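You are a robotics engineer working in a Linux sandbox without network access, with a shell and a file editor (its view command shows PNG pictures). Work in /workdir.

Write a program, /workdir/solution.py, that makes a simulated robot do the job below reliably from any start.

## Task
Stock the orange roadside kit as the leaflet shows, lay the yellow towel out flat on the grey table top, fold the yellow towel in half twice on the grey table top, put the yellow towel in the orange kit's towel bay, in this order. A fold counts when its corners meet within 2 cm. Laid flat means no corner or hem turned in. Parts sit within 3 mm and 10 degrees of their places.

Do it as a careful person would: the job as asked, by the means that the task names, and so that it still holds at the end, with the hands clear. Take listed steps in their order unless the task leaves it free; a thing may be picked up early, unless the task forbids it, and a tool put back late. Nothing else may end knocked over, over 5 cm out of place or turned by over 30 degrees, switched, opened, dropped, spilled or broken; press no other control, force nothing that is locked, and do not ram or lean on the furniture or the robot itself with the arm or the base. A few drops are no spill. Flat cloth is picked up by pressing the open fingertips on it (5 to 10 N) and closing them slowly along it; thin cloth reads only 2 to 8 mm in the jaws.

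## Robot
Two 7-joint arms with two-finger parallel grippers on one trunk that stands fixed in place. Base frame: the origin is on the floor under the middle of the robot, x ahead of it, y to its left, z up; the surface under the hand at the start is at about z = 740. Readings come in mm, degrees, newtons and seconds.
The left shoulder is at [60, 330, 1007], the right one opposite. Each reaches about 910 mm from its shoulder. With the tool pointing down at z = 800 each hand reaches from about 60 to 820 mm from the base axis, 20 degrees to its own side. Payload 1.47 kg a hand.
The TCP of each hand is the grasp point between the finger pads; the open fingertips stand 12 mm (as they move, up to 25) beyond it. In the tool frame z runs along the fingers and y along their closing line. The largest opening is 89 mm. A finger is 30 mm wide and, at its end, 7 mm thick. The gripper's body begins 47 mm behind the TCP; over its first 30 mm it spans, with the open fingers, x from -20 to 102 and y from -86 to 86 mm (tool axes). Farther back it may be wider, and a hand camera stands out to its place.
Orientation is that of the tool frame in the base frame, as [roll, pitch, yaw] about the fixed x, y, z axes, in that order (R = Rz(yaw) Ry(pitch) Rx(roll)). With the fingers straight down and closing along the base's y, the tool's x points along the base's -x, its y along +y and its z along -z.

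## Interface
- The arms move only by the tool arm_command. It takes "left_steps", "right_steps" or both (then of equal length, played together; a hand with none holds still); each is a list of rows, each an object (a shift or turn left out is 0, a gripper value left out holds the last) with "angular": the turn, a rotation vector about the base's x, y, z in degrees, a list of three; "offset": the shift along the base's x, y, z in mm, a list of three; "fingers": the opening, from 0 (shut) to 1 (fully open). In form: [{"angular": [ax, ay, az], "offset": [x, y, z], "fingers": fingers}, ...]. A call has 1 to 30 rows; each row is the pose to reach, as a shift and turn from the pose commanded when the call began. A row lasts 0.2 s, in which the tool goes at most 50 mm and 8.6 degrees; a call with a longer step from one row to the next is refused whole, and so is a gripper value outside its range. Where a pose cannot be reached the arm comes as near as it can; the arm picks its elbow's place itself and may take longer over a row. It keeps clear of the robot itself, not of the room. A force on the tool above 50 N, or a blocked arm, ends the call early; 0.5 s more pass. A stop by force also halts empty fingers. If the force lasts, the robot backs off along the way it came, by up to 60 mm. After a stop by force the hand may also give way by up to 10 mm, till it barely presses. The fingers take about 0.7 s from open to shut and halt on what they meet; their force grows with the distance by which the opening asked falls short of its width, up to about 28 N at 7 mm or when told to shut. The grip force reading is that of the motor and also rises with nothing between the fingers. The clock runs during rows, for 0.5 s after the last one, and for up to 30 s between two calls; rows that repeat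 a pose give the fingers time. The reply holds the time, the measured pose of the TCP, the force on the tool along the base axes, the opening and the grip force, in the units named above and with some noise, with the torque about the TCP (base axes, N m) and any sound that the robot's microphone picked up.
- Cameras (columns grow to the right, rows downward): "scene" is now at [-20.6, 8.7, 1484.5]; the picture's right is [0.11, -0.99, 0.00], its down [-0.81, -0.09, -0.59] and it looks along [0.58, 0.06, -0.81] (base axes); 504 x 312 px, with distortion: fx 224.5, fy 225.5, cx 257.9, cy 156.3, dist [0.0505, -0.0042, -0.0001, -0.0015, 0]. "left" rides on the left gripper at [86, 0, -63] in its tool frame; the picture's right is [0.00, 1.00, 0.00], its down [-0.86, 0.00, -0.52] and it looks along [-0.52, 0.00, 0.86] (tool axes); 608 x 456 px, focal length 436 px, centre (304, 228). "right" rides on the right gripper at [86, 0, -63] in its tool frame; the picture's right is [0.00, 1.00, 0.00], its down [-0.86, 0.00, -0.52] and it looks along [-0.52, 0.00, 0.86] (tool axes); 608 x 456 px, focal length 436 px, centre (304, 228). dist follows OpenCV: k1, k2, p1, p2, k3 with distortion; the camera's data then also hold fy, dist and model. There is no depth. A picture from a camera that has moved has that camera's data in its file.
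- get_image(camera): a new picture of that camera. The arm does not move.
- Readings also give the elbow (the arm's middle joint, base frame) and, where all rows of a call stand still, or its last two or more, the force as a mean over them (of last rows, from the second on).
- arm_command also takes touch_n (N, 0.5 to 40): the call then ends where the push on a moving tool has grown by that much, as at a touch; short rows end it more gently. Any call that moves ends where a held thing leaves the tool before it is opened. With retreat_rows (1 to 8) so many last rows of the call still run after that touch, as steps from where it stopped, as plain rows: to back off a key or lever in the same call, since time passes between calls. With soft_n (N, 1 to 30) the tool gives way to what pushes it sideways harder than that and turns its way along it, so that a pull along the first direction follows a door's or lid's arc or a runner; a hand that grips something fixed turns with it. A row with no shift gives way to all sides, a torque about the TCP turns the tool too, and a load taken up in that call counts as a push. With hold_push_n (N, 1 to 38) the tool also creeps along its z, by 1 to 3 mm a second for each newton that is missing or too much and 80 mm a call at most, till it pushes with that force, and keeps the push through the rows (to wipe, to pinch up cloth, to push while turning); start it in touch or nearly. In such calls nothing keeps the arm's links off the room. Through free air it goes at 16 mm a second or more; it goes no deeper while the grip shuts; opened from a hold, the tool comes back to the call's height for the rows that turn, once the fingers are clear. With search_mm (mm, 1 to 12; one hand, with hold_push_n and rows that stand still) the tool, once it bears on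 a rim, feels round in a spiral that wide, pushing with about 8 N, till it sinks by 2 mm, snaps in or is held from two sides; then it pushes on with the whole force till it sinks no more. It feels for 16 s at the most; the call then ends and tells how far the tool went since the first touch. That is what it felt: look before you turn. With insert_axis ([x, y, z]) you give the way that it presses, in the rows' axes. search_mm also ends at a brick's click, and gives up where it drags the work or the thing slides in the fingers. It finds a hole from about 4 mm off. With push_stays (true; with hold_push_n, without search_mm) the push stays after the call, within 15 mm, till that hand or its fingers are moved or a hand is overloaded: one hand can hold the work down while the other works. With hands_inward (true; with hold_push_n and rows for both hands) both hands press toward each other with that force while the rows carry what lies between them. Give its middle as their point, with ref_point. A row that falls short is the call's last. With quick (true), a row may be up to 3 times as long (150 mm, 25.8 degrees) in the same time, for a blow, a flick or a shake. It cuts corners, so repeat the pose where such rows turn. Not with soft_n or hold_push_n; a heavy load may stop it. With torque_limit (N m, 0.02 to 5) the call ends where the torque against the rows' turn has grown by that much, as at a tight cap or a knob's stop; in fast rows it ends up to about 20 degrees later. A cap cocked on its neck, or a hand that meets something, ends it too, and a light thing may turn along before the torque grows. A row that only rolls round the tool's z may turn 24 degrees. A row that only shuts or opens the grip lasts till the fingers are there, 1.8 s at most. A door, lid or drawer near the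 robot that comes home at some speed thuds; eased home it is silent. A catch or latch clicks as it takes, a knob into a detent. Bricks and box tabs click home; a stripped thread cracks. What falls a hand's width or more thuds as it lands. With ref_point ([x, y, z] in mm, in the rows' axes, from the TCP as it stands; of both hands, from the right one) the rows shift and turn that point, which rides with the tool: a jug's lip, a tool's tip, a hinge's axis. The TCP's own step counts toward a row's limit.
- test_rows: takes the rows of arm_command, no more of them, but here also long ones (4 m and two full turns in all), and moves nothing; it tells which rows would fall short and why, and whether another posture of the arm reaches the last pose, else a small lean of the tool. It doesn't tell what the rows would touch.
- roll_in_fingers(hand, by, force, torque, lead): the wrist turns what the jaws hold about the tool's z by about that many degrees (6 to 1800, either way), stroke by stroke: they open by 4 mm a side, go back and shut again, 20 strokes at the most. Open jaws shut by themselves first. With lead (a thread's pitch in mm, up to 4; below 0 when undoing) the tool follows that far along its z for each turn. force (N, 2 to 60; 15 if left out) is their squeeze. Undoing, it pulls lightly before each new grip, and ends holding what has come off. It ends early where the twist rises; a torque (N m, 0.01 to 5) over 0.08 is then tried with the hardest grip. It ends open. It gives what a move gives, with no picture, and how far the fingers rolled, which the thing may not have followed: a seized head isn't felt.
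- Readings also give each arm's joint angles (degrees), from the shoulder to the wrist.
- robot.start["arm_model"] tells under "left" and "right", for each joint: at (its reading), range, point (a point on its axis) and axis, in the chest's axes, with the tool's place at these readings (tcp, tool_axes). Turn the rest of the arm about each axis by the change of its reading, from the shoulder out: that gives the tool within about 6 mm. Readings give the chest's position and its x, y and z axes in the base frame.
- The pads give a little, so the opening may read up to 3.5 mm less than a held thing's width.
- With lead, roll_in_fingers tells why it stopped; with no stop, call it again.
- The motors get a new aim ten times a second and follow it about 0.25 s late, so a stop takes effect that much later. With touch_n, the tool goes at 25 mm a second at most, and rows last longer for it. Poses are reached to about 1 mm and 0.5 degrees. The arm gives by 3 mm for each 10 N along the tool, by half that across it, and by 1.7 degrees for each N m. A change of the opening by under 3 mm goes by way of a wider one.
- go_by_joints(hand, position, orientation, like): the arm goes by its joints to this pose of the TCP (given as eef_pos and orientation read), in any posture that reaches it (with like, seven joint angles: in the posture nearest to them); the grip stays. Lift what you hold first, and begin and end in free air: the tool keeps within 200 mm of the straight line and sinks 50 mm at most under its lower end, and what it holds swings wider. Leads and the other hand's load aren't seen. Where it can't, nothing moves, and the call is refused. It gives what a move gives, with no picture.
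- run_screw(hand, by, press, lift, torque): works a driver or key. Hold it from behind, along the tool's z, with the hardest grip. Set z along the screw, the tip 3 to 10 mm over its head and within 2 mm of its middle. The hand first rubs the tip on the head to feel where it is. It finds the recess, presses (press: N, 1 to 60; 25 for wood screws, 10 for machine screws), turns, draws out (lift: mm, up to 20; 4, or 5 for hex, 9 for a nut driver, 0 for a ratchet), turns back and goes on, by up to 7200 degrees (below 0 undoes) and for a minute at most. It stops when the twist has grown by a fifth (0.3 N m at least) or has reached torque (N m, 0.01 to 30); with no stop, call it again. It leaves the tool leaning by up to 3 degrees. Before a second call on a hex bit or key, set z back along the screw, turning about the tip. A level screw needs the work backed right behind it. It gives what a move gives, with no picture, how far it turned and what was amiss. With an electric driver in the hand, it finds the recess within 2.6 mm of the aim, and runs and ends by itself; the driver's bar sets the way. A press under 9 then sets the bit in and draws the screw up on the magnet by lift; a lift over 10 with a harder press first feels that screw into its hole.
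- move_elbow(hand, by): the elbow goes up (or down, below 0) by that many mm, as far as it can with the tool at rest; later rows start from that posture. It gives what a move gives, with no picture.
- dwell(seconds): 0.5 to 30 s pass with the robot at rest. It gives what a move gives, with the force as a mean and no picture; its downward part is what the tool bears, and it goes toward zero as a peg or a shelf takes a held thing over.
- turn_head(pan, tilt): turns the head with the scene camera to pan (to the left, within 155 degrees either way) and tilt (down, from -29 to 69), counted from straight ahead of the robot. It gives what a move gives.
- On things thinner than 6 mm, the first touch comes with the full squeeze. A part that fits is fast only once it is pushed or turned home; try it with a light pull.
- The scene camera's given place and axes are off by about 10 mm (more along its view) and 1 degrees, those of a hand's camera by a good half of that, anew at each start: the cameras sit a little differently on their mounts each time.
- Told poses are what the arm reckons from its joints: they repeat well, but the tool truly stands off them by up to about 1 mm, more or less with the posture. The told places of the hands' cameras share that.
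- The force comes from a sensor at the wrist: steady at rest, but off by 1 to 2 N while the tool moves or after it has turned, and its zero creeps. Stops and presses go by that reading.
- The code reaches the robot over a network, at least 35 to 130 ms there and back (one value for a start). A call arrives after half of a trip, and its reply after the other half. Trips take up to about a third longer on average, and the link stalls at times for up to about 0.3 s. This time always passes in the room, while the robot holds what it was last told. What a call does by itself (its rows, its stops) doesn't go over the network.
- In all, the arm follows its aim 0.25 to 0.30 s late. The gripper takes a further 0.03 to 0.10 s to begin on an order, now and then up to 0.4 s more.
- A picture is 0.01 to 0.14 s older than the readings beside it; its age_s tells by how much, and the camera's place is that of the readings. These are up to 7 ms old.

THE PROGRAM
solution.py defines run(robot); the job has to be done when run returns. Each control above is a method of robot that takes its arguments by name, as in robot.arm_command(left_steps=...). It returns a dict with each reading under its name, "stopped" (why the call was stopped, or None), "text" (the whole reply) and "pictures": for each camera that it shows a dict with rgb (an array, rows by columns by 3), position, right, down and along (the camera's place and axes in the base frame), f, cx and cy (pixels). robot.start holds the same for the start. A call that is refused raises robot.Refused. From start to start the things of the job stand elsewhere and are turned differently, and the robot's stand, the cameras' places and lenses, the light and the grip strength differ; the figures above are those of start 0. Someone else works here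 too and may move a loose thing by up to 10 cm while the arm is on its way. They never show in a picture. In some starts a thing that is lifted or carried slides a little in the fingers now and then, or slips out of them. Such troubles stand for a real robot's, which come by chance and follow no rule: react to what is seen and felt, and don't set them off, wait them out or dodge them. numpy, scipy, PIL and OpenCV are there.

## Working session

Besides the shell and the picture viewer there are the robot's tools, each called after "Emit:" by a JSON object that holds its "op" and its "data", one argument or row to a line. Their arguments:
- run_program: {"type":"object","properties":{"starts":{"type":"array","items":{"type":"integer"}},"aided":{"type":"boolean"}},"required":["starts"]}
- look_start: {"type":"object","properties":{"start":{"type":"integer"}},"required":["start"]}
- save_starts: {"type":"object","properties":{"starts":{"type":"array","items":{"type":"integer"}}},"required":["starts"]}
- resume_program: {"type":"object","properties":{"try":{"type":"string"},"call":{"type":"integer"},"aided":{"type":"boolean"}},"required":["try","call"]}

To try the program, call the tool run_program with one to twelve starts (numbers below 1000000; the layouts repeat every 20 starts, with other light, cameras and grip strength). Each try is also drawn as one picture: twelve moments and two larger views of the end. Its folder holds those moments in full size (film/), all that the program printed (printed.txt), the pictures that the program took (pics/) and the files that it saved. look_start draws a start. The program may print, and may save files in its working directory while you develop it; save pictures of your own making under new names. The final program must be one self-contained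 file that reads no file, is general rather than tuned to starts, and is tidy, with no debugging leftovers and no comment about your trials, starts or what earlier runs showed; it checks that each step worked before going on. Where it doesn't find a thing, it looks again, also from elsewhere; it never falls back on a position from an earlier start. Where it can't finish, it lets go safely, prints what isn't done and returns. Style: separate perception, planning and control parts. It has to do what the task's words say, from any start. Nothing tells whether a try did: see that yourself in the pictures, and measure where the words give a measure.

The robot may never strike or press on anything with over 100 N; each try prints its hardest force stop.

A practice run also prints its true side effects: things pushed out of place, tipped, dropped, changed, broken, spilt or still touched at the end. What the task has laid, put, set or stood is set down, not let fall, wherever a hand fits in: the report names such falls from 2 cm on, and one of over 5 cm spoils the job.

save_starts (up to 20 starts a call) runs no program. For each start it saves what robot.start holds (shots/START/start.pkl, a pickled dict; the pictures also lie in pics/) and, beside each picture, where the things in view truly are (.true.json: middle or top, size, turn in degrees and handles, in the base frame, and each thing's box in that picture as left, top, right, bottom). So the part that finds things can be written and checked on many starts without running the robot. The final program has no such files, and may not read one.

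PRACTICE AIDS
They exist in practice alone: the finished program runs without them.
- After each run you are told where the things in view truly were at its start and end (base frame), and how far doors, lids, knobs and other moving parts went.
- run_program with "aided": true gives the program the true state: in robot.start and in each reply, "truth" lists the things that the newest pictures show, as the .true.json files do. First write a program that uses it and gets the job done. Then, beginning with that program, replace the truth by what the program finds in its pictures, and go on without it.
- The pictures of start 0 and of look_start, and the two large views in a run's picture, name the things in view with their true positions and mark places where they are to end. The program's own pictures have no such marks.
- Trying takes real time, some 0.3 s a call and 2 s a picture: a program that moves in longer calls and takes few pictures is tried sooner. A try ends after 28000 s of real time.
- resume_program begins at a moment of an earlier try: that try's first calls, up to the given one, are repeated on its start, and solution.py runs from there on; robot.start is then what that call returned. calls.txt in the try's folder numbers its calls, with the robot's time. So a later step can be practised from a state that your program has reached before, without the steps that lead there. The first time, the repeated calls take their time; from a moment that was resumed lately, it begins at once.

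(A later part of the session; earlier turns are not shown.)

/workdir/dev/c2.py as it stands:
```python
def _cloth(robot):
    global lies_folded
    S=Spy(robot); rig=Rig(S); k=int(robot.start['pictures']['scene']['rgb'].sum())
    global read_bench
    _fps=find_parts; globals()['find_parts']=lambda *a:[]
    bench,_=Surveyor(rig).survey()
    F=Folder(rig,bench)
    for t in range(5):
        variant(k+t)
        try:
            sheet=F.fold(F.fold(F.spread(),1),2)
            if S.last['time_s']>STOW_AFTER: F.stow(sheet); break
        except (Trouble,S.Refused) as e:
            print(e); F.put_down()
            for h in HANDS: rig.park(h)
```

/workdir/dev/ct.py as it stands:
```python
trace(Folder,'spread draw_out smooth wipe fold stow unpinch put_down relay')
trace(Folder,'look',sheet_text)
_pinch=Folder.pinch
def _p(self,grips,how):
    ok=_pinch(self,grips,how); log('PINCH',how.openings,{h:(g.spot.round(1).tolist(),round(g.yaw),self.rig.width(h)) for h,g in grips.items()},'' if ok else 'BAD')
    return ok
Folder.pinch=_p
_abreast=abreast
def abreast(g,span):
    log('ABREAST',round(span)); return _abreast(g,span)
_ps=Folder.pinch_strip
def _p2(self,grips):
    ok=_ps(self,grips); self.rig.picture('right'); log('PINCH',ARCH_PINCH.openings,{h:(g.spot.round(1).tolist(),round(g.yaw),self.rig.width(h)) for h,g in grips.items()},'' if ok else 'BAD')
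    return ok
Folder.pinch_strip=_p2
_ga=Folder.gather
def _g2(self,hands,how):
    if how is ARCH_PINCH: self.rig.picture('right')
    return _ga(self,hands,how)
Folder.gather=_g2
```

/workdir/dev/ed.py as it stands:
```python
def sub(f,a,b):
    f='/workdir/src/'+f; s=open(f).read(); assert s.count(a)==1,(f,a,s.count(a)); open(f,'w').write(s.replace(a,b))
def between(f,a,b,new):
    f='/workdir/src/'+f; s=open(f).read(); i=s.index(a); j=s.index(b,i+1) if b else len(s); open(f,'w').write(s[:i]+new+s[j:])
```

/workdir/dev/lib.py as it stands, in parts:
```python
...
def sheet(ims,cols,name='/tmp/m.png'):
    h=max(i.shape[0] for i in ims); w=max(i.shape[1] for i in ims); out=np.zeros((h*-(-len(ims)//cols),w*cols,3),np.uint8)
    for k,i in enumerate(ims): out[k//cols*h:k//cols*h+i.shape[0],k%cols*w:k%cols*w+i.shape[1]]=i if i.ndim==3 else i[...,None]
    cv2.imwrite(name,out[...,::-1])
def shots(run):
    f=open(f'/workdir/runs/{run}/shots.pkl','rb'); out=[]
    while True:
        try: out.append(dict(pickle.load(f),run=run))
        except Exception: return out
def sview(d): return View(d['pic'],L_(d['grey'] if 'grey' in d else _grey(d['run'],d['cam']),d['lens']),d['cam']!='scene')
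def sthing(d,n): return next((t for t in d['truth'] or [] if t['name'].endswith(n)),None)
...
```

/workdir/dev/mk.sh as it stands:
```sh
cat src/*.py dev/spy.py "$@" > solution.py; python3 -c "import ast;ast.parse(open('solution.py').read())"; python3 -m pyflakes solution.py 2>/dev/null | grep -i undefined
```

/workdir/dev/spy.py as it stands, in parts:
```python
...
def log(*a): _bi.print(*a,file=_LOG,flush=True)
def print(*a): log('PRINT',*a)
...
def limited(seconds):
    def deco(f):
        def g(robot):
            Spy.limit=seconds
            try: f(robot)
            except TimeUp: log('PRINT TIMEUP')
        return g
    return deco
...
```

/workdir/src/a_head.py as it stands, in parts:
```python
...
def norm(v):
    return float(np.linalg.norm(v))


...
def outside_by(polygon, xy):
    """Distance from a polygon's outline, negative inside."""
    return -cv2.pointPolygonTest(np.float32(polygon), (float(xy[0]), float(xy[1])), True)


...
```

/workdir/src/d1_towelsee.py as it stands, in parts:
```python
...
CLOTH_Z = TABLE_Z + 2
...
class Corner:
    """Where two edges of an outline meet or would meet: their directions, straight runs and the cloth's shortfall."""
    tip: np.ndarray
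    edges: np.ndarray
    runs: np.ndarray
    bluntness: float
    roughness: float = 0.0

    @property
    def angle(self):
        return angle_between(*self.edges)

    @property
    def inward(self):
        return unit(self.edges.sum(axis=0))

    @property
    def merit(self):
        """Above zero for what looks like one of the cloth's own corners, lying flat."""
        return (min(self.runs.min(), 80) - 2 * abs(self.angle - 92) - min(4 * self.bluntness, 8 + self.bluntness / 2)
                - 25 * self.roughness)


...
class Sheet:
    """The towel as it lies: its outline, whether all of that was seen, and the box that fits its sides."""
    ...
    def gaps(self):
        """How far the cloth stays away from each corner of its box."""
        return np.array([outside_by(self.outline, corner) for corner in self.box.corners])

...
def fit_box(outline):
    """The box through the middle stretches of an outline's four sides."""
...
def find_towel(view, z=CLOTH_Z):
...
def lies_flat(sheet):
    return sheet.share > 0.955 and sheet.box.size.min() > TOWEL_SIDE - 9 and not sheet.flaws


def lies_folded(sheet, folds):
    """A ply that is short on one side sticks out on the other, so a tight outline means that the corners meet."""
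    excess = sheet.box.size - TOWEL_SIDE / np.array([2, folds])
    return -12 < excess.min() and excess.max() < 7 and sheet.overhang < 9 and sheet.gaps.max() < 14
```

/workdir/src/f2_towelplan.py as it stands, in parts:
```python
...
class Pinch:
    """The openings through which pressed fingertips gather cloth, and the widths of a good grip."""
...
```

View /tmp/m.png

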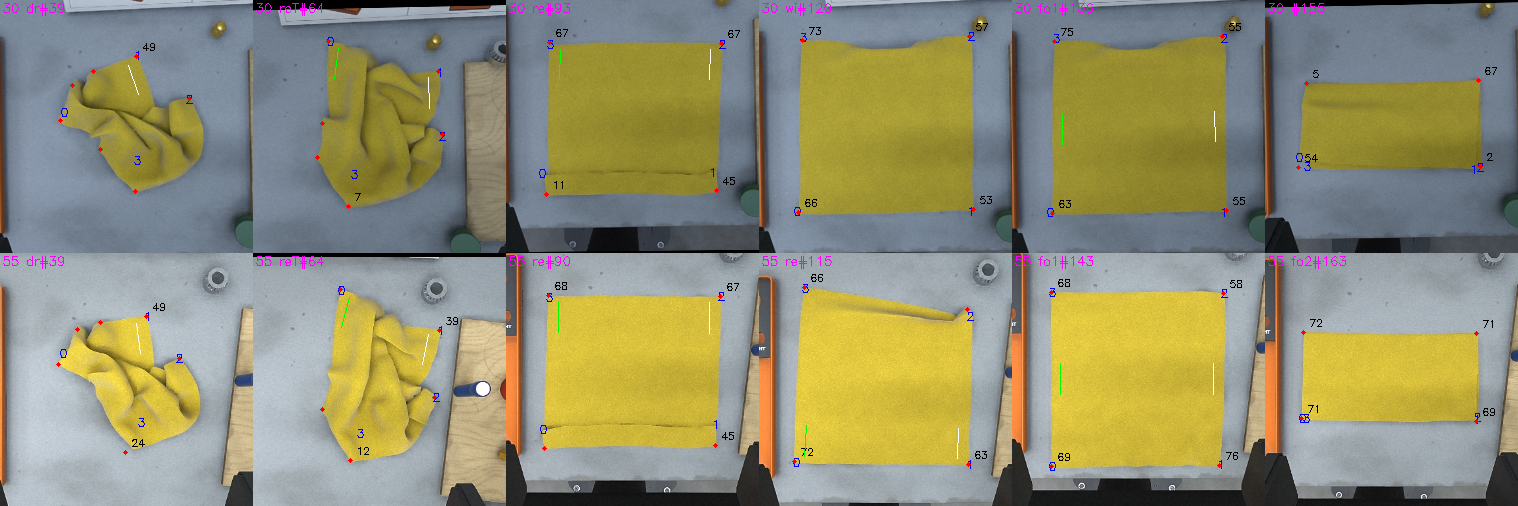

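```bash
cd /workdir && cat > dev/lab.py <<'EOF'
"collect labelled towel looks -> dev/lab.pkl"
exec(open('/workdir/dev/lib.py').read())
import os
P='/workdir/dev/lab.pkl'; L=pickle.load(open(P,'rb')) if os.path.exists(P) else {}
for r in sorted(glob.glob('/workdir/runs/*')):
    r=os.path.basename(r)
    if int(r[:3])<30 or r in L or not os.path.exists(f'/workdir/runs/{r}/shots.pkl'): continue
    L[r]=[]
    for d in shots(r):
        st=d['stack']
        if not st or not isinstance(st[-1],str) or not st[-1].startswith('look:left') or 'survey' in st: continue
        t=sthing(d,'towel')
        if not t: continue
        try: sh=find_towel(sview(d),CLOTH_Z+6*(t['centre'][1]>200))
        except Exception as e: continue
        if sh and sh.whole: L[r].append((d['n'],st,sh.outline,np.array(t['own_corners']),t['lies_open'],t['top_z']))
pickle.dump(L,open(P,'wb'))
EOF
python3 dev/lab.py; cat > /tmp/v.py <<'EOF'
exec(open('/workdir/dev/lib.py').read())
L=pickle.load(open('/workdir/dev/lab.pkl','rb'))
A=[];B=[];F1=[]
for r,items in L.items():
    for n,st,o,T,op,top in items:
        s=Sheet(o,True,[],fit_box(o)); hull=cv2.convexHull(np.float32(o))[:,0]; dent=-min(outside_by(hull,p) for p in o)
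        mr=np.sort(cv2.minAreaRect(np.float32(o))[1]); D=sorted(norm(a-b) for a,b in itertools.combinations(T,2))
        R=cv2.boxPoints(cv2.minAreaRect(np.float32(o))); g=max(outside_by(o,c) for c in R)
        if lies_flat(s): A.append((round(dent,1),round(s.share,3),op,int(top),r[:3]+'/'+r[9:]))
        if s.share<.3 and mr[1]<175: B.append(f"{D[-1]:3.0f} mr{mr.round()} g{g:.0f} box{s.box.size.round()} ov{s.overhang:.0f} gap{s.gaps.max():.0f} d{dent:.0f} top{top:.0f} {'ok' if lies_folded(s,2) else '--'} {r[:3]}/{r[9:]}#{n}")
        if .45<s.share<.58 and mr[0]<170 and D[1]<30: F1.append((round(D[1]),int(mr[0]),int(mr[1]),round(g),round(dent),lies_folded(s,1)*1))
print(sorted(A)[-22:]); print(len(A)); print('\n'.join(b for b in sorted(set(B)) if int(b[:3])<48)); print(sorted(set(F1))[-14:])
EOF
python3 /tmp/v.py | sed 's/np.int64//g'
```

```text
[(3.3, 0.994, 1.0, 744, '049/70'), (3.3, 0.994, 1.0, 747, '031/26'), (3.4, 0.992, 1.0, 751, '031/15'), (3.5, 0.992, 1.0, 751, '045/70'), (3.6, 0.999, 1.0, 749, '039/152'), (3.9, 1.002, 1.0, 748, '049/66'), (4.1, 0.984, 1.0, 754, '031/10'), (4.2, 0.999, 0.99, 748, '049/35'), (4.3, 0.994, 1.0, 745, '045/6'), (4.3, 0.998, 1.0, 745, '049/46'), (4.4, 0.988, 1.0, 747, '039/147'), (4.5, 0.988, 1.0, 754, '031/30'), (4.7, 0.988, 1.0, 746, '049/6'), (4.7, 0.992, 1.0, 746, '049/26'), (4.7, 0.992, 1.0, 747, '045/46'), (5.0, 0.992, 0.99, 746, '045/66'), (5.1, 0.987, 0.99, 753, '031/26'), (5.2, 0.972, 0.99, 747, '045/15'), (5.3, 0.99, 1.0, 749, '039/158'), (14.7, 0.957, 0.97, 754, '031/35'), (18.5, 0.968, 0.97, 759, '049/30'), (20.4, 0.999, 1.0, 755, '031/6')]
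32
  5 mr[150. 152.] g4 box[148. 150.] ov2 gap3 d2 top761 ok 049/6#194
  5 mr[150. 155.] g7 box[149. 152.] ov2 gap5 d2 top757 ok 049/66#189
  9 mr[153. 153.] g5 box[149. 151.] ov2 gap3 d2 top759 ok 039/147#605
 10 mr[148. 149.] g17 box[146. 146.] ov4 gap13 d8 top769 ok 045/75#172
 10 mr[149. 149.] g18 box[147. 145.] ov4 gap13 d6 top769 ok 045/75#176
 10 mr[150. 151.] g5 box[147. 150.] ov2 gap3 d2 top757 ok 049/6#174
 10 mr[150. 152.] g5 box[147. 151.] ov2 gap4 d2 top756 ok 039/147#587
 11 mr[149. 153.] g5 box[147. 150.] ov2 gap3 d3 top757 ok 049/66#168
 12 mr[151. 154.] g7 box[149. 153.] ov2 gap5 d2 top759 ok 031/6#141
 14 mr[150. 151.] g6 box[146. 150.] ov2 gap4 d3 top760 ok 031/35#173
 16 mr[145. 153.] g12 box[150. 137.] ov5 gap8 d4 top769 ok 045/70#295
 19 mr[151. 153.] g8 box[149. 150.] ov2 gap5 d2 top760 ok 031/10#144
 21 mr[153. 153.] g19 box[150. 144.] ov5 gap13 d3 top778 ok 045/70#317
 22 mr[151. 162.] g12 box[149. 157.] ov4 gap10 d5 top762 -- 045/30#287
 22 mr[153. 161.] g17 box[149. 157.] ov4 gap12 d4 top762 -- 045/30#291
 23 mr[151. 156.] g10 box[148. 149.] ov4 gap6 d4 top760 ok 047/30#40
 23 mr[153. 154.] g10 box[147. 148.] ov5 gap7 d4 top762 ok 041/30#37
 24 mr[152. 153.] g20 box[149. 150.] ov2 gap17 d2 top766 -- 049/46#179
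 24 mr[153. 154.] g21 box[150. 151.] ov2 gap17 d2 top766 -- 049/46#176
 25 mr[151. 161.] g17 box[152. 146.] ov5 gap9 d5 top779 ok 031/6#159
 25 mr[152. 153.] g8 box[149. 150.] ov2 gap7 d3 top769 ok 031/30#197
 25 mr[153. 158.] g24 box[150. 149.] ov5 gap19 d4 top764 -- 049/26#174
 25 mr[154. 161.] g24 box[151. 151.] ov5 gap19 d4 top764 -- 049/26#171
 26 mr[150. 153.] g16 box[146. 150.] ov4 gap13 d4 top782 ok 031/35#190
 27 mr[152. 156.] g20 box[147. 155.] ov4 gap16 d4 top774 -- 031/10#164
 32 mr[150. 162.] g24 box[147. 154.] ov5 gap19 d5 top778 -- 031/30#217
 35 mr[149. 162.] g15 box[146. 153.] ov6 gap9 d5 top762 ok 050/30#42
 36 mr[128. 171.] g30 box[152. 112.] ov16 gap17 d15 top780 -- 045/55#168
 37 mr[149. 164.] g17 box[148. 159.] ov4 gap14 d4 top773 -- 053/30#33
 46 mr[158. 165.] g29 box[150. 155.] ov8 gap19 d11 top763 -- 051/30#45
[(8, 149, 300, 4, 3, (1)), (8, 150, 300, 5, 2, (1)), (8, 150, 300, 5, 3, (1)), (8, 152, 292, 8, 9, (1)), (9, 148, 297, 5, 4, (1)), (9, 154, 284, 12, 7, (0)), (9, 154, 284, 13, 7, (0)), (10, 150, 301, 5, 4, (1)), (12, 149, 300, 6, 3, (1)), (16, 152, 290, 15, 20, (0)), (16, 153, 290, 15, 19, (0)), (17, 148, 293, 9, 5, (1)), (21, 148, 307, 16, 6, (0)), (21, 149, 307, 16, 7, (0))][ WARN:0@0.241] global loadsave.cpp:275 findDecoder imread_('/workdir/runs/030_start40/pics/000_left.png'): can't open/read file: check file path/integrity
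[ WARN:0@0.241] global loadsave.cpp:275 findDecoder imread_('/workdir/runs/030_start40/pics/000_left.png'): can't open/read file: check file path/integrity
[ WARN:0@0.241] global loadsave.cpp:275 findDecoder imread_('/workdir/runs/030_start40/pics/000_left.png'): can't open/read file: check file path/integrity
[ WARN:0@0.241] global loadsave.cpp:275 findDecoder imread_('/workdir/runs/030_start40/pics/000_left.png'): can't open/read file: check file path/integrity
[ WARN:0@4.983] global loadsave.cpp:275 findDecoder imread_('/workdir/runs/032_start6/pics/000_left.png'): can't open/read file: check file path/integrity
[ WARN:0@5.003] global loadsave.cpp:275 findDecoder imread_('/workdir/runs/033_start6/pics/000_left.png'): can't open/read file: check file path/integrity
[ WARN:0@5.015] global loadsave.cpp:275 findDecoder imread_('/workdir/runs/034_start20/pics/000_left.png'): can't open/read file: check file path/integrity
```

```bash
cd /workdir && cat > /tmp/p.py <<'EOF'
exec(open('/workdir/dev/ed.py').read())
f='d1_towelsee.py'
sub(f,'''    @property
    def gaps(self):''','''    @property
    def dent(self):
        return -min(outside_by(self.box.corners, point) for point in self.outline)

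    @property
    def gaps(self):''')
sub(f,'''    return -12 < excess.min() and excess.max() < 7 and sheet.overhang < 9 and sheet.gaps.max() < 14''',
'''    overhang, gap = {1: (8, 14), 2: (3.9, 9)}[folds]
    return -10 < excess.min() and excess.max() < 8 and sheet.overhang < overhang and sheet.gaps.max() < gap''')
EOF
python3 /tmp/p.py; cat > /tmp/v.py <<'EOF'
exec(open('/workdir/dev/lib.py').read())
L=pickle.load(open('/workdir/dev/lab.pkl','rb'))
A=[];F=[]
for r,items in L.items():
    for n,st,o,T,op,top in items:
        s=Sheet(o,True,[],fit_box(o)); D=sorted(norm(a-b) for a,b in itertools.combinations(T,2))
        if lies_flat(s): A.append((round(s.dent,1),op))
        if .45<s.share<.58 and s.box.size[0]<170 and D[1]<30: F.append((round(D[1]),round(s.overhang),int(s.gaps.max()),int(lies_folded(s,1))))
print(sorted(A)[-12:]); print(sorted(set(F)))
EOF
python3 /tmp/v.py
```

```text
[(4.6, 0.99), (4.7, 1.0), (4.9, 1.0), (5.5, 0.99), (5.5, 1.0), (6.1, 0.99), (6.3, 0.99), (6.9, 1.0), (7.4, 1.0), (8.9, 0.97), (9.0, 0.97), (11.8, 1.0)]
[(3, 2, 2, 1), (3, 2, 3, 1), (3, 3, 3, 1), (3, 3, 4, 1), (4, 2, 3, 1), (4, 2, 5, 1), (4, 3, 2, 1), (4, 3, 4, 1), (4, 7, 6, 0), (5, 2, 2, 1), (5, 2, 3, 1), (5, 2, 8, 1), (5, 3, 6, 1), (5, 4, 4, 1), (5, 4, 5, 1), (6, 2, 2, 1), (6, 3, 2, 1), (6, 3, 4, 1), (6, 3, 5, 1), (6, 4, 6, 1), (6, 6, 7, 0), (7, 2, 3, 1), (7, 2, 4, 1), (7, 3, 2, 1), (7, 5, 7, 1), (8, 2, 2, 1), (8, 2, 3, 1), (8, 5, 4, 1), (9, 2, 3, 1), (9, 5, 7, 0), (9, 5, 8, 0), (10, 3, 3, 1), (12, 2, 4, 1), (16, 7, 7, 0), (17, 4, 4, 1), (21, 4, 10, 1), (21, 4, 11, 0)]
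```

```bash
cd /workdir && cat > /tmp/p.py <<'EOF'
exec(open('/workdir/dev/ed.py').read())
f='d1_towelsee.py'
sub(f,'''        return -min(outside_by(self.box.corners, point) for point in self.outline)''','''        hull = cv2.convexHull(np.float32(self.outline))[:, 0]
        return -min(outside_by(hull, point) for point in self.outline)''')
sub(f,"excess.max() < 8","excess.max() < 7")
sub(f,"TOWEL_SIDE - 9 and not sheet.flaws","TOWEL_SIDE - 9 and sheet.dent < 10 and not sheet.flaws")
EOF
python3 /tmp/p.py; cat > /tmp/e.py <<'EOF'
STOW_AFTER=0
def variant(k):
    global ARCHING_DRAW,ARCH_PINCH
    ARCHING_DRAW,ops=[(11,(43,33,23,13)),(16,(37,28,20,12))][k%2]; ARCH_PINCH=Pinch(ops,ARCH_PINCH.widths); log('VARIANT',ARCHING_DRAW,ops[0])
run=limited(335)(_cloth)
EOF
sh dev/mk.sh dev/ct.py dev/c2.py /tmp/e.py
```

```text
(no output)
```

Emit:
{"op": "run_program", "data": {
  "starts": [6,26,46,66,10,30,50,70,15,35,55,75],
  "aided": true
}}

```text
start 6: the program ran to its end; ended at 335 s after 204 calls; force stops 0; side effects: rk towel is still touched; picture: runs/054_start6/film.png
truly, at the start (base frame, mm): green grease pot middle [456.0, -196.0, 767.0], turned 120.0 degrees; red tape roll middle [792.0, -237.0, 749.0], turned 77.0 degrees; spare wheel bearing middle [727.0, -320.0, 750.0], turned -34.0 degrees; yellow paste bottle middle [445.0, -412.0, 774.0], turned 178.0 degrees; gold wheel nut middle [516.0, -391.0, 755.0], turned 69.0 degrees; gold wheel nut middle [371.0, -321.0, 764.0], turned -61.0 degrees; gold wheel nut middle [675.0, -130.0, 755.0], turned 51.0 degrees; blue penlight middle [690.0, -398.0, 778.0], turned 30.0 degrees; yellow towel middle [468.0, 3.0, 755.0], its own corners [[546.0, 80.0, 741.0], [539.0, -78.0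, 741.0], [451.0, -109.0, 741.0], [393.0, 37.0, 742.0]], 37% lying open; grey table top top [670.0, 45.0, 740.0], turned -90.0 degrees; orange kit's towel bay top [457.0, 355.0, 744.0], turned -90.0 degrees; orange kit tray middle [522.0, 355.0, 750.0], turned -90.0 degrees; roadside kit leaflet middle [841.0, 95.0, 873.0], turned -89.0 degrees
truly, at the end (base frame, mm): green grease pot middle [456.0, -196.0, 767.0], turned 120.0 degrees; red tape roll middle [792.0, -237.0, 749.0], turned 77.0 degrees; spare wheel bearing middle [727.0, -320.0, 750.0], turned -34.0 degrees; yellow paste bottle middle [445.0, -412.0, 774.0], turned 178.0 degrees; gold wheel nut middle [516.0, -391.0, 755.0], turned 69.0 degrees; gold wheel nut middle [371.0, -321.0, 764.0], turned -61.0 degrees; gold wheel nut middle [675.0, -130.0, 755.0], turned 51.0 degrees; blue penlight middle [690.0, -398.0, 778.0], turned 30.0 degrees; yellow towel middle [446.0, 350.0, 748.0], its own corners [[376.0, 282.0, 746.0], [375.0, 284.0, 745.0], [377.0, 283.0, 749.0], [379.0, 279.0, 747.0]], 26% lying open; grey table top top [670.0, 45.0, 740.0], turned -90.0 degrees; orange kit's towel bay top [457.0, 355.0, 744.0], turned -90.0 degrees; orange kit tray middle [522.0, 355.0, 750.0], turned -90.0 degrees; spares board middle [510.0, -255.0, 744.0], turned -90.0 degrees

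start 26: the program ran to its end; ended at 336 s after 204 calls; force stops 0; side effects: none; picture: runs/054_start26/film.png
truly, at the start (base frame, mm): green grease pot middle [456.0, -196.0, 767.0], turned 120.0 degrees; red tape roll middle [792.0, -237.0, 749.0], turned 77.0 degrees; spare wheel bearing middle [727.0, -320.0, 750.0], turned -34.0 degrees; yellow paste bottle middle [445.0, -412.0, 774.0], turned 178.0 degrees; gold wheel nut middle [516.0, -391.0, 755.0], turned 69.0 degrees; gold wheel nut middle [371.0, -321.0, 764.0], turned -61.0 degrees; gold wheel nut middle [675.0, -130.0, 755.0], turned 51.0 degrees; blue penlight middle [690.0, -398.0, 778.0], turned 30.0 degrees; yellow towel middle [468.0, 3.0, 755.0], its own corners [[546.0, 80.0, 741.0], [539.0, -78.0, 741.0], [451.0, -109.0, 741.0], [393.0, 37.0, 742.0]], 37% lying open; grey table top top [670.0, 45.0, 740.0], turned -90.0 degrees; orange kit's towel bay top [457.0, 355.0, 744.0], turned -90.0 degrees; spares board middle [510.0, -255.0, 744.0], turned -90.0 degrees; orange kit tray middle [522.0, 355.0, 750.0], turned -90.0 degrees
truly, at the end (base frame, mm): green grease pot middle [456.0, -196.0, 767.0], turned 120.0 degrees; red tape roll middle [792.0, -237.0, 749.0], turned 77.0 degrees; spare wheel bearing middle [727.0, -320.0, 750.0], turned -34.0 degrees; yellow paste bottle middle [445.0, -412.0, 774.0], turned 178.0 degrees; gold wheel nut middle [516.0, -391.0, 755.0], turned 69.0 degrees; gold wheel nut middle [371.0, -321.0, 764.0], turned -61.0 degrees; gold wheel nut middle [675.0, -130.0, 755.0], turned 51.0 degrees; blue penlight middle [690.0, -398.0, 778.0], turned 30.0 degrees; yellow towel middle [442.0, 353.0, 748.0], its own corners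 [[368.0, 286.0, 747.0], [371.0, 289.0, 745.0], [363.0, 306.0, 752.0], [371.0, 284.0, 747.0]], 28% lying open; grey table top top [670.0, 45.0, 740.0], turned -90.0 degrees; orange kit's towel bay top [457.0, 355.0, 744.0], turned -90.0 degrees; orange kit tray middle [522.0, 355.0, 750.0], turned -90.0 degrees; spares board middle [510.0, -255.0, 744.0], turned -90.0 degrees

start 46: the program ran to its end; ended at 335 s after 181 calls; force stops 0; side effects: none; picture: runs/054_start46/film.png
truly, at the start (base frame, mm): green grease pot middle [456.0, -196.0, 767.0], turned 120.0 degrees; red tape roll middle [792.0, -237.0, 749.0], turned 77.0 degrees; spare wheel bearing middle [727.0, -320.0, 750.0], turned -34.0 degrees; yellow paste bottle middle [445.0, -412.0, 774.0], turned 178.0 degrees; gold wheel nut middle [516.0, -391.0, 755.0], turned 69.0 degrees; gold wheel nut middle [371.0, -321.0, 764.0], turned -61.0 degrees; gold wheel nut middle [675.0, -130.0, 755.0], turned 51.0 degrees; blue penlight middle [690.0, -398.0, 778.0], turned 30.0 degrees; yellow towel middle [468.0, 3.0, 755.0], its own corners [[546.0, 80.0, 741.0], [539.0, -78.0, 741.0], [451.0, -109.0, 741.0], [393.0, 37.0, 742.0]], 37% lying open; grey table top top [670.0, 45.0, 740.0], turned -90.0 degrees; orange kit's towel bay top [457.0, 355.0, 744.0], turned -90.0 degrees; spares board middle [510.0, -255.0, 744.0], turned -90.0 degrees; orange kit tray middle [522.0, 355.0, 750.0], turned -90.0 degrees
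truly, at the end (base frame, mm): green grease pot middle [456.0, -196.0, 767.0], turned 120.0 degrees; red tape roll middle [792.0, -237.0, 749.0], turned 77.0 degrees; spare wheel bearing middle [727.0, -320.0, 750.0], turned -34.0 degrees; yellow paste bottle middle [445.0, -412.0, 774.0], turned 178.0 degrees; gold wheel nut middle [516.0, -391.0, 755.0], turned 69.0 degrees; gold wheel nut middle [371.0, -321.0, 764.0], turned -61.0 degrees; gold wheel nut middle [675.0, -130.0, 755.0], turned 51.0 degrees; blue penlight middle [690.0, -398.0, 778.0], turned 30.0 degrees; yellow towel middle [501.0, 41.0, 744.0], its own corners [[435.0, -102.0, 741.0], [455.0, 175.0, 741.0], [425.0, 190.0, 741.0], [429.0, -103.0, 743.0]], 51% lying open; grey table top top [670.0, 45.0, 740.0], turned -90.0 degrees; orange kit's towel bay top [457.0, 355.0, 744.0], turned -90.0 degrees; orange kit tray middle [522.0, 355.0, 750.0], turned -90.0 degrees; spares board middle [510.0, -255.0, 744.0], turned -90.0 degrees

start 66: the program ran to its end; ended at 340 s after 211 calls; force stops 0; side effects: rk towel is still touched; picture: runs/054_start66/film.png
truly, at the start (base frame, mm): green grease pot middle [456.0, -196.0, 767.0], turned 120.0 degrees; red tape roll middle [792.0, -237.0, 749.0], turned 77.0 degrees; spare wheel bearing middle [727.0, -320.0, 750.0], turned -34.0 degrees; yellow paste bottle middle [445.0, -412.0, 774.0], turned 178.0 degrees; gold wheel nut middle [516.0, -391.0, 755.0], turned 69.0 degrees; gold wheel nut middle [371.0, -321.0, 764.0], turned -61.0 degrees; gold wheel nut middle [675.0, -130.0, 755.0], turned 51.0 degrees; blue penlight middle [690.0, -398.0, 778.0], turned 30.0 degrees; yellow towel middle [468.0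, 3.0, 755.0], its own corners [[546.0, 80.0, 741.0], [539.0, -78.0, 741.0], [451.0, -109.0, 741.0], [393.0, 37.0, 742.0]], 37% lying open; grey table top top [670.0, 45.0, 740.0], turned -90.0 degrees; orange kit's towel bay top [457.0, 355.0, 744.0], turned -90.0 degrees; orange kit tray middle [522.0, 355.0, 750.0], turned -90.0 degrees
truly, at the end (base frame, mm): green grease pot middle [456.0, -196.0, 767.0], turned 120.0 degrees; spare wheel bearing middle [727.0, -320.0, 750.0], turned -34.0 degrees; yellow paste bottle middle [445.0, -412.0, 774.0], turned 178.0 degrees; gold wheel nut middle [516.0, -391.0, 755.0], turned 69.0 degrees; gold wheel nut middle [371.0, -321.0, 764.0], turned -61.0 degrees; gold wheel nut middle [675.0, -130.0, 755.0], turned 51.0 degrees; blue penlight middle [690.0, -398.0, 778.0], turned 30.0 degrees; yellow towel middle [428.0, 132.0, 746.0], its own corners [[367.0, 52.0, 741.0], [348.0, 86.0, 741.0], [375.0, 76.0, 747.0], [377.0, 51.0, 742.0]], 25% lying open; grey table top top [670.0, 45.0, 740.0], turned -90.0 degrees; orange kit's towel bay top [457.0, 355.0, 744.0], turned -90.0 degrees; orange kit tray middle [522.0, 355.0, 750.0], turned -90.0 degrees; spares board middle [510.0, -255.0, 744.0], turned -90.0 degrees; roadside kit leaflet middle [841.0, 95.0, 873.0], turned -89.0 degrees

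start 10: the program ran to its end; ended at 335 s after 211 calls; force stops 0; side effects: rk towel is still touched; picture: runs/054_start10/film.png
truly, at the start (base frame, mm): green grease pot middle [312.0, -256.0, 764.0], turned -8.0 degrees; red tape roll middle [522.0, -519.0, 749.0], turned 96.0 degrees; spare wheel bearing middle [620.0, -326.0, 756.0], turned -131.0 degrees; yellow paste bottle middle [604.0, -496.0, 774.0], turned 63.0 degrees; gold wheel nut middle [419.0, -475.0, 755.0], turned -121.0 degrees; gold wheel nut middle [431.0, -364.0, 764.0], turned -80.0 degrees; gold wheel nut middle [641.0, -217.0, 755.0], turned -47.0 degrees; blue penlight middle [371.0, -519.0, 778.0], turned 18.0 degrees; yellow towel middle [486.0, -63.0, 754.0], its own corners [[509.0, 43.0, 741.0], [605.0, -84.0, 741.0], [531.0, -170.0, 741.0], [427.0, -82.0, 741.0]], 38% lying open; grey table top top [620.0, -55.0, 740.0], turned -90.0 degrees; orange kit's towel bay top [407.0, 255.0, 744.0], turned -90.0 degrees; spares board middle [460.0, -355.0, 744.0], turned -90.0 degrees; orange kit tray middle [472.0, 255.0, 750.0], turned -90.0 degrees; roadside kit leaflet middle [781.0, -172.0, 873.0], turned -89.0 degrees
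truly, at the end (base frame, mm): green grease pot middle [312.0, -256.0, 764.0], turned -8.0 degrees; red tape roll middle [522.0, -519.0, 749.0], turned 96.0 degrees; spare wheel bearing middle [620.0, -326.0, 756.0], turned -131.0 degrees; yellow paste bottle middle [604.0, -496.0, 774.0], turned 63.0 degrees; gold wheel nut middle [419.0, -475.0, 755.0], turned -121.0 degrees; gold wheel nut middle [431.0, -364.0, 764.0], turned -80.0 degrees; gold wheel nut middle [641.0, -217.0, 755.0], turned -47.0 degrees; blue penlight middle [371.0, -519.0, 778.0], turned 18.0 degrees; yellow towel middle [526.0, 26.0, 746.0], its own corners [[473.0, -45.0, 741.0], [457.0, -35.0, 755.0], [465.0, -55.0, 741.0], [476.0, -54.0, 741.0]], 25% lying open; grey table top top [620.0, -55.0, 740.0], turned -90.0 degrees; orange kit's towel bay top [407.0, 255.0, 744.0], turned -90.0 degrees; orange kit tray middle [472.0, 255.0, 750.0], turned -90.0 degrees; roadside kit leaflet middle [781.0, -172.0, 873.0], turned -89.0 degrees; spares board middle [460.0, -355.0, 744.0], turned -90.0 degrees

start 30: the program ran to its end; ended at 337 s after 200 calls; force stops 0; side effects: rk towel is still touched; picture: runs/054_start30/film.png
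truly, at the start (base frame, mm): green grease pot middle [312.0, -256.0, 764.0], turned -8.0 degrees; red tape roll middle [522.0, -519.0, 749.0], turned 96.0 degrees; spare wheel bearing middle [620.0, -326.0, 756.0], turned -131.0 degrees; yellow paste bottle middle [604.0, -496.0, 774.0], turned 63.0 degrees; gold wheel nut middle [419.0, -475.0, 755.0], turned -121.0 degrees; gold wheel nut middle [431.0, -364.0, 764.0], turned -80.0 degrees; gold wheel nut middle [641.0, -217.0, 755.0], turned -47.0 degrees; blue penlight middle [371.0, -519.0, 778.0], turned 18.0 degrees; yellow towel middle [486.0, -63.0, 754.0], its own corners [[509.0, 43.0, 741.0], [605.0, -84.0, 741.0], [531.0, -170.0, 741.0], [427.0, -82.0, 741.0]], 38% lying open; grey table top top [620.0, -55.0, 740.0], turned -90.0 degrees; orange kit's towel bay top [407.0, 255.0, 744.0], turned -90.0 degrees; orange kit tray middle [472.0, 255.0, 750.0], turned -90.0 degrees; spares board middle [460.0, -355.0, 744.0], turned -90.0 degrees
truly, at the end (base frame, mm): green grease pot middle [312.0, -256.0, 764.0], turned -8.0 degrees; red tape roll middle [522.0, -519.0, 749.0], turned 96.0 degrees; spare wheel bearing middle [620.0, -326.0, 756.0], turned -131.0 degrees; yellow paste bottle middle [604.0, -496.0, 774.0], turned 63.0 degrees; gold wheel nut middle [419.0, -475.0, 755.0], turned -121.0 degrees; gold wheel nut middle [431.0, -364.0, 764.0], turned -80.0 degrees; gold wheel nut middle [641.0, -217.0, 755.0], turned -47.0 degrees; blue penlight middle [371.0, -519.0, 778.0], turned 18.0 degrees; yellow towel middle [480.0, -58.0, 742.0], its own corners [[355.0, 91.0, 741.0], [359.0, -201.0, 750.0], [608.0, -205.0, 742.0], [596.0, 85.0, 758.0]], 87% lying open; grey table top top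 [620.0, -55.0, 740.0], turned -90.0 degrees; orange kit's towel bay top [407.0, 255.0, 744.0], turned -90.0 degrees; spares board middle [460.0, -355.0, 744.0], turned -90.0 degrees; orange kit tray middle [472.0, 255.0, 750.0], turned -90.0 degrees; roadside kit leaflet middle [781.0, -172.0, 873.0], turned -89.0 degrees

start 50: the program ran to its end; ended at 315 s after 196 calls; force stops 0; side effects: none; picture: runs/054_start50/film.png
truly, at the start (base frame, mm): green grease pot middle [312.0, -256.0, 764.0], turned -8.0 degrees; red tape roll middle [522.0, -519.0, 749.0], turned 96.0 degrees; spare wheel bearing middle [620.0, -326.0, 756.0], turned -131.0 degrees; yellow paste bottle middle [604.0, -496.0, 774.0], turned 63.0 degrees; gold wheel nut middle [419.0, -475.0, 755.0], turned -121.0 degrees; gold wheel nut middle [431.0, -364.0, 764.0], turned -80.0 degrees; gold wheel nut middle [641.0, -217.0, 755.0], turned -47.0 degrees; blue penlight middle [371.0, -519.0, 778.0], turned 18.0 degrees; yellow towel middle [486.0, -63.0, 754.0], its own corners [[509.0, 43.0, 741.0], [605.0, -84.0, 741.0], [531.0, -170.0, 741.0], [427.0, -82.0, 741.0]], 38% lying open; grey table top top [620.0, -55.0, 740.0], turned -90.0 degrees; orange kit's towel bay top [407.0, 255.0, 744.0], turned -90.0 degrees; spares board middle [460.0, -355.0, 744.0], turned -90.0 degrees; roadside kit leaflet middle [781.0, -172.0, 873.0], turned -89.0 degrees; orange kit tray middle [472.0, 255.0, 750.0], turned -90.0 degrees
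truly, at the end (base frame, mm): green grease pot middle [312.0, -256.0, 764.0], turned -8.0 degrees; red tape roll middle [522.0, -519.0, 749.0], turned 96.0 degrees; spare wheel bearing middle [620.0, -326.0, 756.0], turned -131.0 degrees; yellow paste bottle middle [604.0, -496.0, 774.0], turned 63.0 degrees; gold wheel nut middle [419.0, -475.0, 755.0], turned -121.0 degrees; gold wheel nut middle [431.0, -364.0, 764.0], turned -80.0 degrees; gold wheel nut middle [641.0, -217.0, 755.0], turned -47.0 degrees; blue penlight middle [371.0, -519.0, 778.0], turned 18.0 degrees; yellow towel middle [398.0, 247.0, 748.0], its own corners [[330.0, 179.0, 745.0], [332.0, 175.0, 749.0], [332.0, 173.0, 747.0], [334.0, 174.0, 746.0]], 27% lying open; grey table top top [620.0, -55.0, 740.0], turned -90.0 degrees; orange kit's towel bay top [407.0, 255.0, 744.0], turned -90.0 degrees; orange kit tray middle [472.0, 255.0, 750.0], turned -90.0 degrees; spares board middle [460.0, -355.0, 744.0], turned -90.0 degrees

start 70: the program ran to its end; ended at 335 s after 202 calls; force stops 0; side effects: rk towel is still touched; picture: runs/054_start70/film.png
truly, at the start (base frame, mm): green grease pot middle [312.0, -256.0, 764.0], turned -8.0 degrees; red tape roll middle [522.0, -519.0, 749.0], turned 96.0 degrees; spare wheel bearing middle [620.0, -326.0, 756.0], turned -131.0 degrees; yellow paste bottle middle [604.0, -496.0, 774.0], turned 63.0 degrees; gold wheel nut middle [419.0, -475.0, 755.0], turned -121.0 degrees; gold wheel nut middle [431.0, -364.0, 764.0], turned -80.0 degrees; gold wheel nut middle [641.0, -217.0, 755.0], turned -47.0 degrees; blue penlight middle [371.0, -519.0, 778.0], turned 18.0 degrees; yellow towel middle [486.0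, -63.0, 754.0], its own corners [[509.0, 43.0, 741.0], [605.0, -84.0, 741.0], [531.0, -170.0, 741.0], [427.0, -82.0, 741.0]], 38% lying open; grey table top top [620.0, -55.0, 740.0], turned -90.0 degrees; orange kit's towel bay top [407.0, 255.0, 744.0], turned -90.0 degrees; spares board middle [460.0, -355.0, 744.0], turned -90.0 degrees; orange kit tray middle [472.0, 255.0, 750.0], turned -90.0 degrees; roadside kit leaflet middle [781.0, -172.0, 873.0], turned -89.0 degrees
truly, at the end (base frame, mm): green grease pot middle [312.0, -256.0, 764.0], turned -8.0 degrees; spare wheel bearing middle [620.0, -326.0, 756.0], turned -131.0 degrees; gold wheel nut middle [419.0, -475.0, 755.0], turned -121.0 degrees; gold wheel nut middle [431.0, -364.0, 764.0], turned -80.0 degrees; gold wheel nut middle [641.0, -217.0, 755.0], turned -47.0 degrees; blue penlight middle [371.0, -519.0, 778.0], turned 18.0 degrees; yellow towel middle [375.0, -201.0, 810.0], its own corners [[305.0, -186.0, 744.0], [315.0, -211.0, 741.0], [304.0, -196.0, 741.0], [308.0, -185.0, 741.0]], 8% lying open; grey table top top [620.0, -55.0, 740.0], turned -90.0 degrees; orange kit's towel bay top [407.0, 255.0, 744.0], turned -90.0 degrees; spares board middle [460.0, -355.0, 744.0], turned -90.0 degrees; roadside kit leaflet middle [781.0, -172.0, 873.0], turned -89.0 degrees

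start 15: the program ran to its end; ended at 339 s after 192 calls; force stops 0; side effects: none; picture: runs/054_start15/film.png
truly, at the start (base frame, mm): green grease pot middle [728.0, -286.0, 758.0], turned 99.0 degrees; red tape roll middle [436.0, -338.0, 758.0], turned 113.0 degrees; spare wheel bearing middle [600.0, -206.0, 750.0], turned -63.0 degrees; yellow paste bottle middle [257.0, -499.0, 774.0], turned -3.0 degrees; gold wheel nut middle [327.0, -320.0, 764.0], turned 64.0 degrees; gold wheel nut middle [317.0, -477.0, 755.0], turned 76.0 degrees; gold wheel nut middle [218.0, -292.0, 750.0], turned 104.0 degrees; blue penlight middle [432.0, -247.0, 787.0], turned -47.0 degrees; yellow towel middle [436.0, -56.0, 754.0], its own corners [[478.0, 52.0, 741.0], [542.0, -93.0, 741.0], [471.0, -147.0, 741.0], [361.0, -81.0, 741.0]], 37% lying open; grey table top top [570.0, -55.0, 740.0], turned -90.0 degrees; orange kit's towel bay top [357.0, 255.0, 744.0], turned -90.0 degrees; spares board middle [397.0, -319.0, 744.0], turned -97.0 degrees; orange kit tray middle [422.0, 255.0, 750.0], turned -90.0 degrees; roadside kit leaflet middle [762.0, -8.0, 873.0], turned -93.0 degrees
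truly, at the end (base frame, mm): green grease pot middle [728.0, -286.0, 758.0], turned 99.0 degrees; red tape roll middle [436.0, -338.0, 758.0], turned 113.0 degrees; spare wheel bearing middle [600.0, -206.0, 750.0], turned -63.0 degrees; yellow paste bottle middle [257.0, -499.0, 774.0], turned -3.0 degrees; gold wheel nut middle [327.0, -320.0, 764.0], turned 64.0 degrees; gold wheel nut middle [317.0, -477.0, 755.0], turned 76.0 degrees; gold wheel nut middle [218.0, -292.0, 750.0], turned 104.0 degrees; blue penlight middle [432.0, -247.0, 787.0], turned -47.0 degrees; yellow towel middle [326.0, -74.0, 744.0], its own corners [[259.0, -139.0, 741.0], [259.0, -145.0, 745.0], [259.0, -149.0, 743.0], [261.0, -146.0, 741.0]], 27% lying open; grey table top top [570.0, -55.0, 740.0], turned -90.0 degrees; orange kit's towel bay top [357.0, 255.0, 744.0], turned -90.0 degrees; orange kit tray middle [422.0, 255.0, 750.0], turned -90.0 degrees; roadside kit leaflet middle [762.0, -8.0, 873.0], turned -93.0 degrees; spares board middle [397.0, -319.0, 744.0], turned -97.0 degrees

start 35: the program ran to its end; ended at 336 s after 191 calls; force stops 0; side effects: rk towel is still touched; picture: runs/054_start35/film.png
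truly, at the start (base frame, mm): green grease pot middle [728.0, -286.0, 758.0], turned 99.0 degrees; red tape roll middle [436.0, -338.0, 758.0], turned 113.0 degrees; spare wheel bearing middle [600.0, -206.0, 750.0], turned -63.0 degrees; gold wheel nut middle [327.0, -320.0, 764.0], turned 64.0 degrees; gold wheel nut middle [218.0, -292.0, 750.0], turned 104.0 degrees; blue penlight middle [432.0, -247.0, 787.0], turned -47.0 degrees; yellow towel middle [436.0, -56.0, 754.0], its own corners [[478.0, 51.0, 741.0], [542.0, -93.0, 741.0], [471.0, -147.0, 741.0], [361.0, -81.0, 741.0]], 37% lying open; grey table top top [570.0, -55.0, 740.0], turned -90.0 degrees; orange kit's towel bay top [357.0, 255.0, 744.0], turned -90.0 degrees; spares board middle [396.0, -319.0, 744.0], turned -97.0 degrees; orange kit tray middle [422.0, 255.0, 750.0], turned -90.0 degrees; roadside kit leaflet middle [762.0, -8.0, 873.0], turned -93.0 degrees
truly, at the end (base frame, mm): green grease pot middle [728.0, -286.0, 758.0], turned 99.0 degrees; red tape roll middle [436.0, -338.0, 758.0], turned 113.0 degrees; spare wheel bearing middle [600.0, -206.0, 750.0], turned -63.0 degrees; gold wheel nut middle [327.0, -320.0, 764.0], turned 64.0 degrees; gold wheel nut middle [218.0, -292.0, 750.0], turned 104.0 degrees; blue penlight middle [432.0, -247.0, 787.0], turned -47.0 degrees; yellow towel middle [393.0, -34.0, 746.0], its own corners [[328.0, 120.0, 743.0], [348.0, 92.0, 769.0], [326.0, -186.0, 746.0], [325.0, -177.0, 741.0]], 49% lying open; grey table top top [570.0, -55.0, 740.0], turned -90.0 degrees; orange kit's towel bay top [353.0, 271.0, 744.0], turned -94.0 degrees; orange kit tray middle [418.0, 267.0, 750.0], turned -94.0 degrees; spares board middle [396.0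, -319.0, 744.0], turned -97.0 degrees; roadside kit leaflet middle [762.0, -8.0, 873.0], turned -93.0 degrees

start 55: the program ran to its end; ended at 335 s after 207 calls; force stops 0; side effects: none; picture: runs/054_start55/film.png
truly, at the start (base frame, mm): green grease pot middle [728.0, -286.0, 758.0], turned 99.0 degrees; red tape roll middle [436.0, -338.0, 758.0], turned 113.0 degrees; spare wheel bearing middle [600.0, -206.0, 750.0], turned -63.0 degrees; yellow paste bottle middle [257.0, -499.0, 774.0], turned -3.0 degrees; gold wheel nut middle [327.0, -320.0, 764.0], turned 64.0 degrees; gold wheel nut middle [317.0, -477.0, 755.0], turned 76.0 degrees; gold wheel nut middle [218.0, -292.0, 750.0], turned 104.0 degrees; blue penlight middle [432.0, -247.0, 787.0], turned -47.0 degrees; yellow towel middle [436.0, -56.0, 754.0], its own corners [[478.0, 52.0, 741.0], [542.0, -93.0, 741.0], [471.0, -147.0, 741.0], [361.0, -81.0, 741.0]], 37% lying open; grey table top top [570.0, -55.0, 740.0], turned -90.0 degrees; orange kit's towel bay top [357.0, 255.0, 744.0], turned -90.0 degrees; orange kit tray middle [422.0, 255.0, 750.0], turned -90.0 degrees; roadside kit leaflet middle [762.0, -8.0, 873.0], turned -93.0 degrees; spares board middle [397.0, -319.0, 744.0], turned -97.0 degrees
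truly, at the end (base frame, mm): green grease pot middle [728.0, -286.0, 758.0], turned 99.0 degrees; red tape roll middle [436.0, -338.0, 758.0], turned 113.0 degrees; spare wheel bearing middle [600.0, -206.0, 750.0], turned -63.0 degrees; yellow paste bottle middle [257.0, -499.0, 774.0], turned -3.0 degrees; gold wheel nut middle [327.0, -320.0, 764.0], turned 64.0 degrees; gold wheel nut middle [317.0, -477.0, 755.0], turned 76.0 degrees; gold wheel nut middle [218.0, -292.0, 750.0], turned 104.0 degrees; blue penlight middle [432.0, -247.0, 787.0], turned -47.0 degrees; yellow towel middle [330.0, -67.0, 744.0], its own corners [[271.0, -129.0, 741.0], [259.0, -127.0, 757.0], [259.0, -140.0, 742.0], [267.0, -142.0, 741.0]], 27% lying open; grey table top top [570.0, -55.0, 740.0], turned -90.0 degrees; orange kit's towel bay top [357.0, 255.0, 744.0], turned -90.0 degrees; spares board middle [397.0, -319.0, 744.0], turned -97.0 degrees; orange kit tray middle [422.0, 255.0, 750.0], turned -90.0 degrees

start 75: the program ran to its end; ended at 336 s after 207 calls; force stops 0; side effects: none; picture: runs/054_start75/film.png
truly, at the start (base frame, mm): green grease pot middle [728.0, -286.0, 758.0], turned 99.0 degrees; red tape roll middle [436.0, -338.0, 758.0], turned 113.0 degrees; spare wheel bearing middle [600.0, -206.0, 750.0], turned -63.0 degrees; yellow paste bottle middle [257.0, -499.0, 774.0], turned -3.0 degrees; gold wheel nut middle [327.0, -320.0, 764.0], turned 64.0 degrees; gold wheel nut middle [317.0, -477.0, 755.0], turned 76.0 degrees; gold wheel nut middle [218.0, -292.0, 750.0], turned 104.0 degrees; blue penlight middle [432.0, -247.0, 787.0], turned -47.0 degrees; yellow towel middle [436.0, -56.0, 754.0], its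 own corners [[478.0, 52.0, 741.0], [542.0, -93.0, 741.0], [471.0, -147.0, 741.0], [361.0, -81.0, 741.0]], 37% lying open; grey table top top [570.0, -55.0, 740.0], turned -90.0 degrees; orange kit's towel bay top [357.0, 255.0, 744.0], turned -90.0 degrees; spares board middle [397.0, -319.0, 744.0], turned -97.0 degrees; orange kit tray middle [422.0, 255.0, 750.0], turned -90.0 degrees; roadside kit leaflet middle [762.0, -8.0, 873.0], turned -93.0 degrees
truly, at the end (base frame, mm): green grease pot middle [728.0, -286.0, 758.0], turned 99.0 degrees; red tape roll middle [436.0, -338.0, 758.0], turned 113.0 degrees; spare wheel bearing middle [600.0, -206.0, 750.0], turned -63.0 degrees; yellow paste bottle middle [257.0, -499.0, 774.0], turned -3.0 degrees; gold wheel nut middle [327.0, -320.0, 764.0], turned 64.0 degrees; gold wheel nut middle [317.0, -477.0, 755.0], turned 76.0 degrees; gold wheel nut middle [218.0, -292.0, 750.0], turned 104.0 degrees; blue penlight middle [432.0, -247.0, 787.0], turned -47.0 degrees; yellow towel middle [432.0, -38.0, 743.0], its own corners [[356.0, 96.0, 742.0], [369.0, -179.0, 743.0], [367.0, -188.0, 741.0], [365.0, 111.0, 741.0]], 50% lying open; grey table top top [570.0, -55.0, 740.0], turned -90.0 degrees; orange kit's towel bay top [357.0, 255.0, 744.0], turned -90.0 degrees; roadside kit leaflet middle [762.0, -8.0, 873.0], turned -93.0 degrees; orange kit tray middle [422.0, 255.0, 750.0], turned -90.0 degrees; spares board middle [397.0, -319.0, 744.0], turned -97.0 degrees
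```

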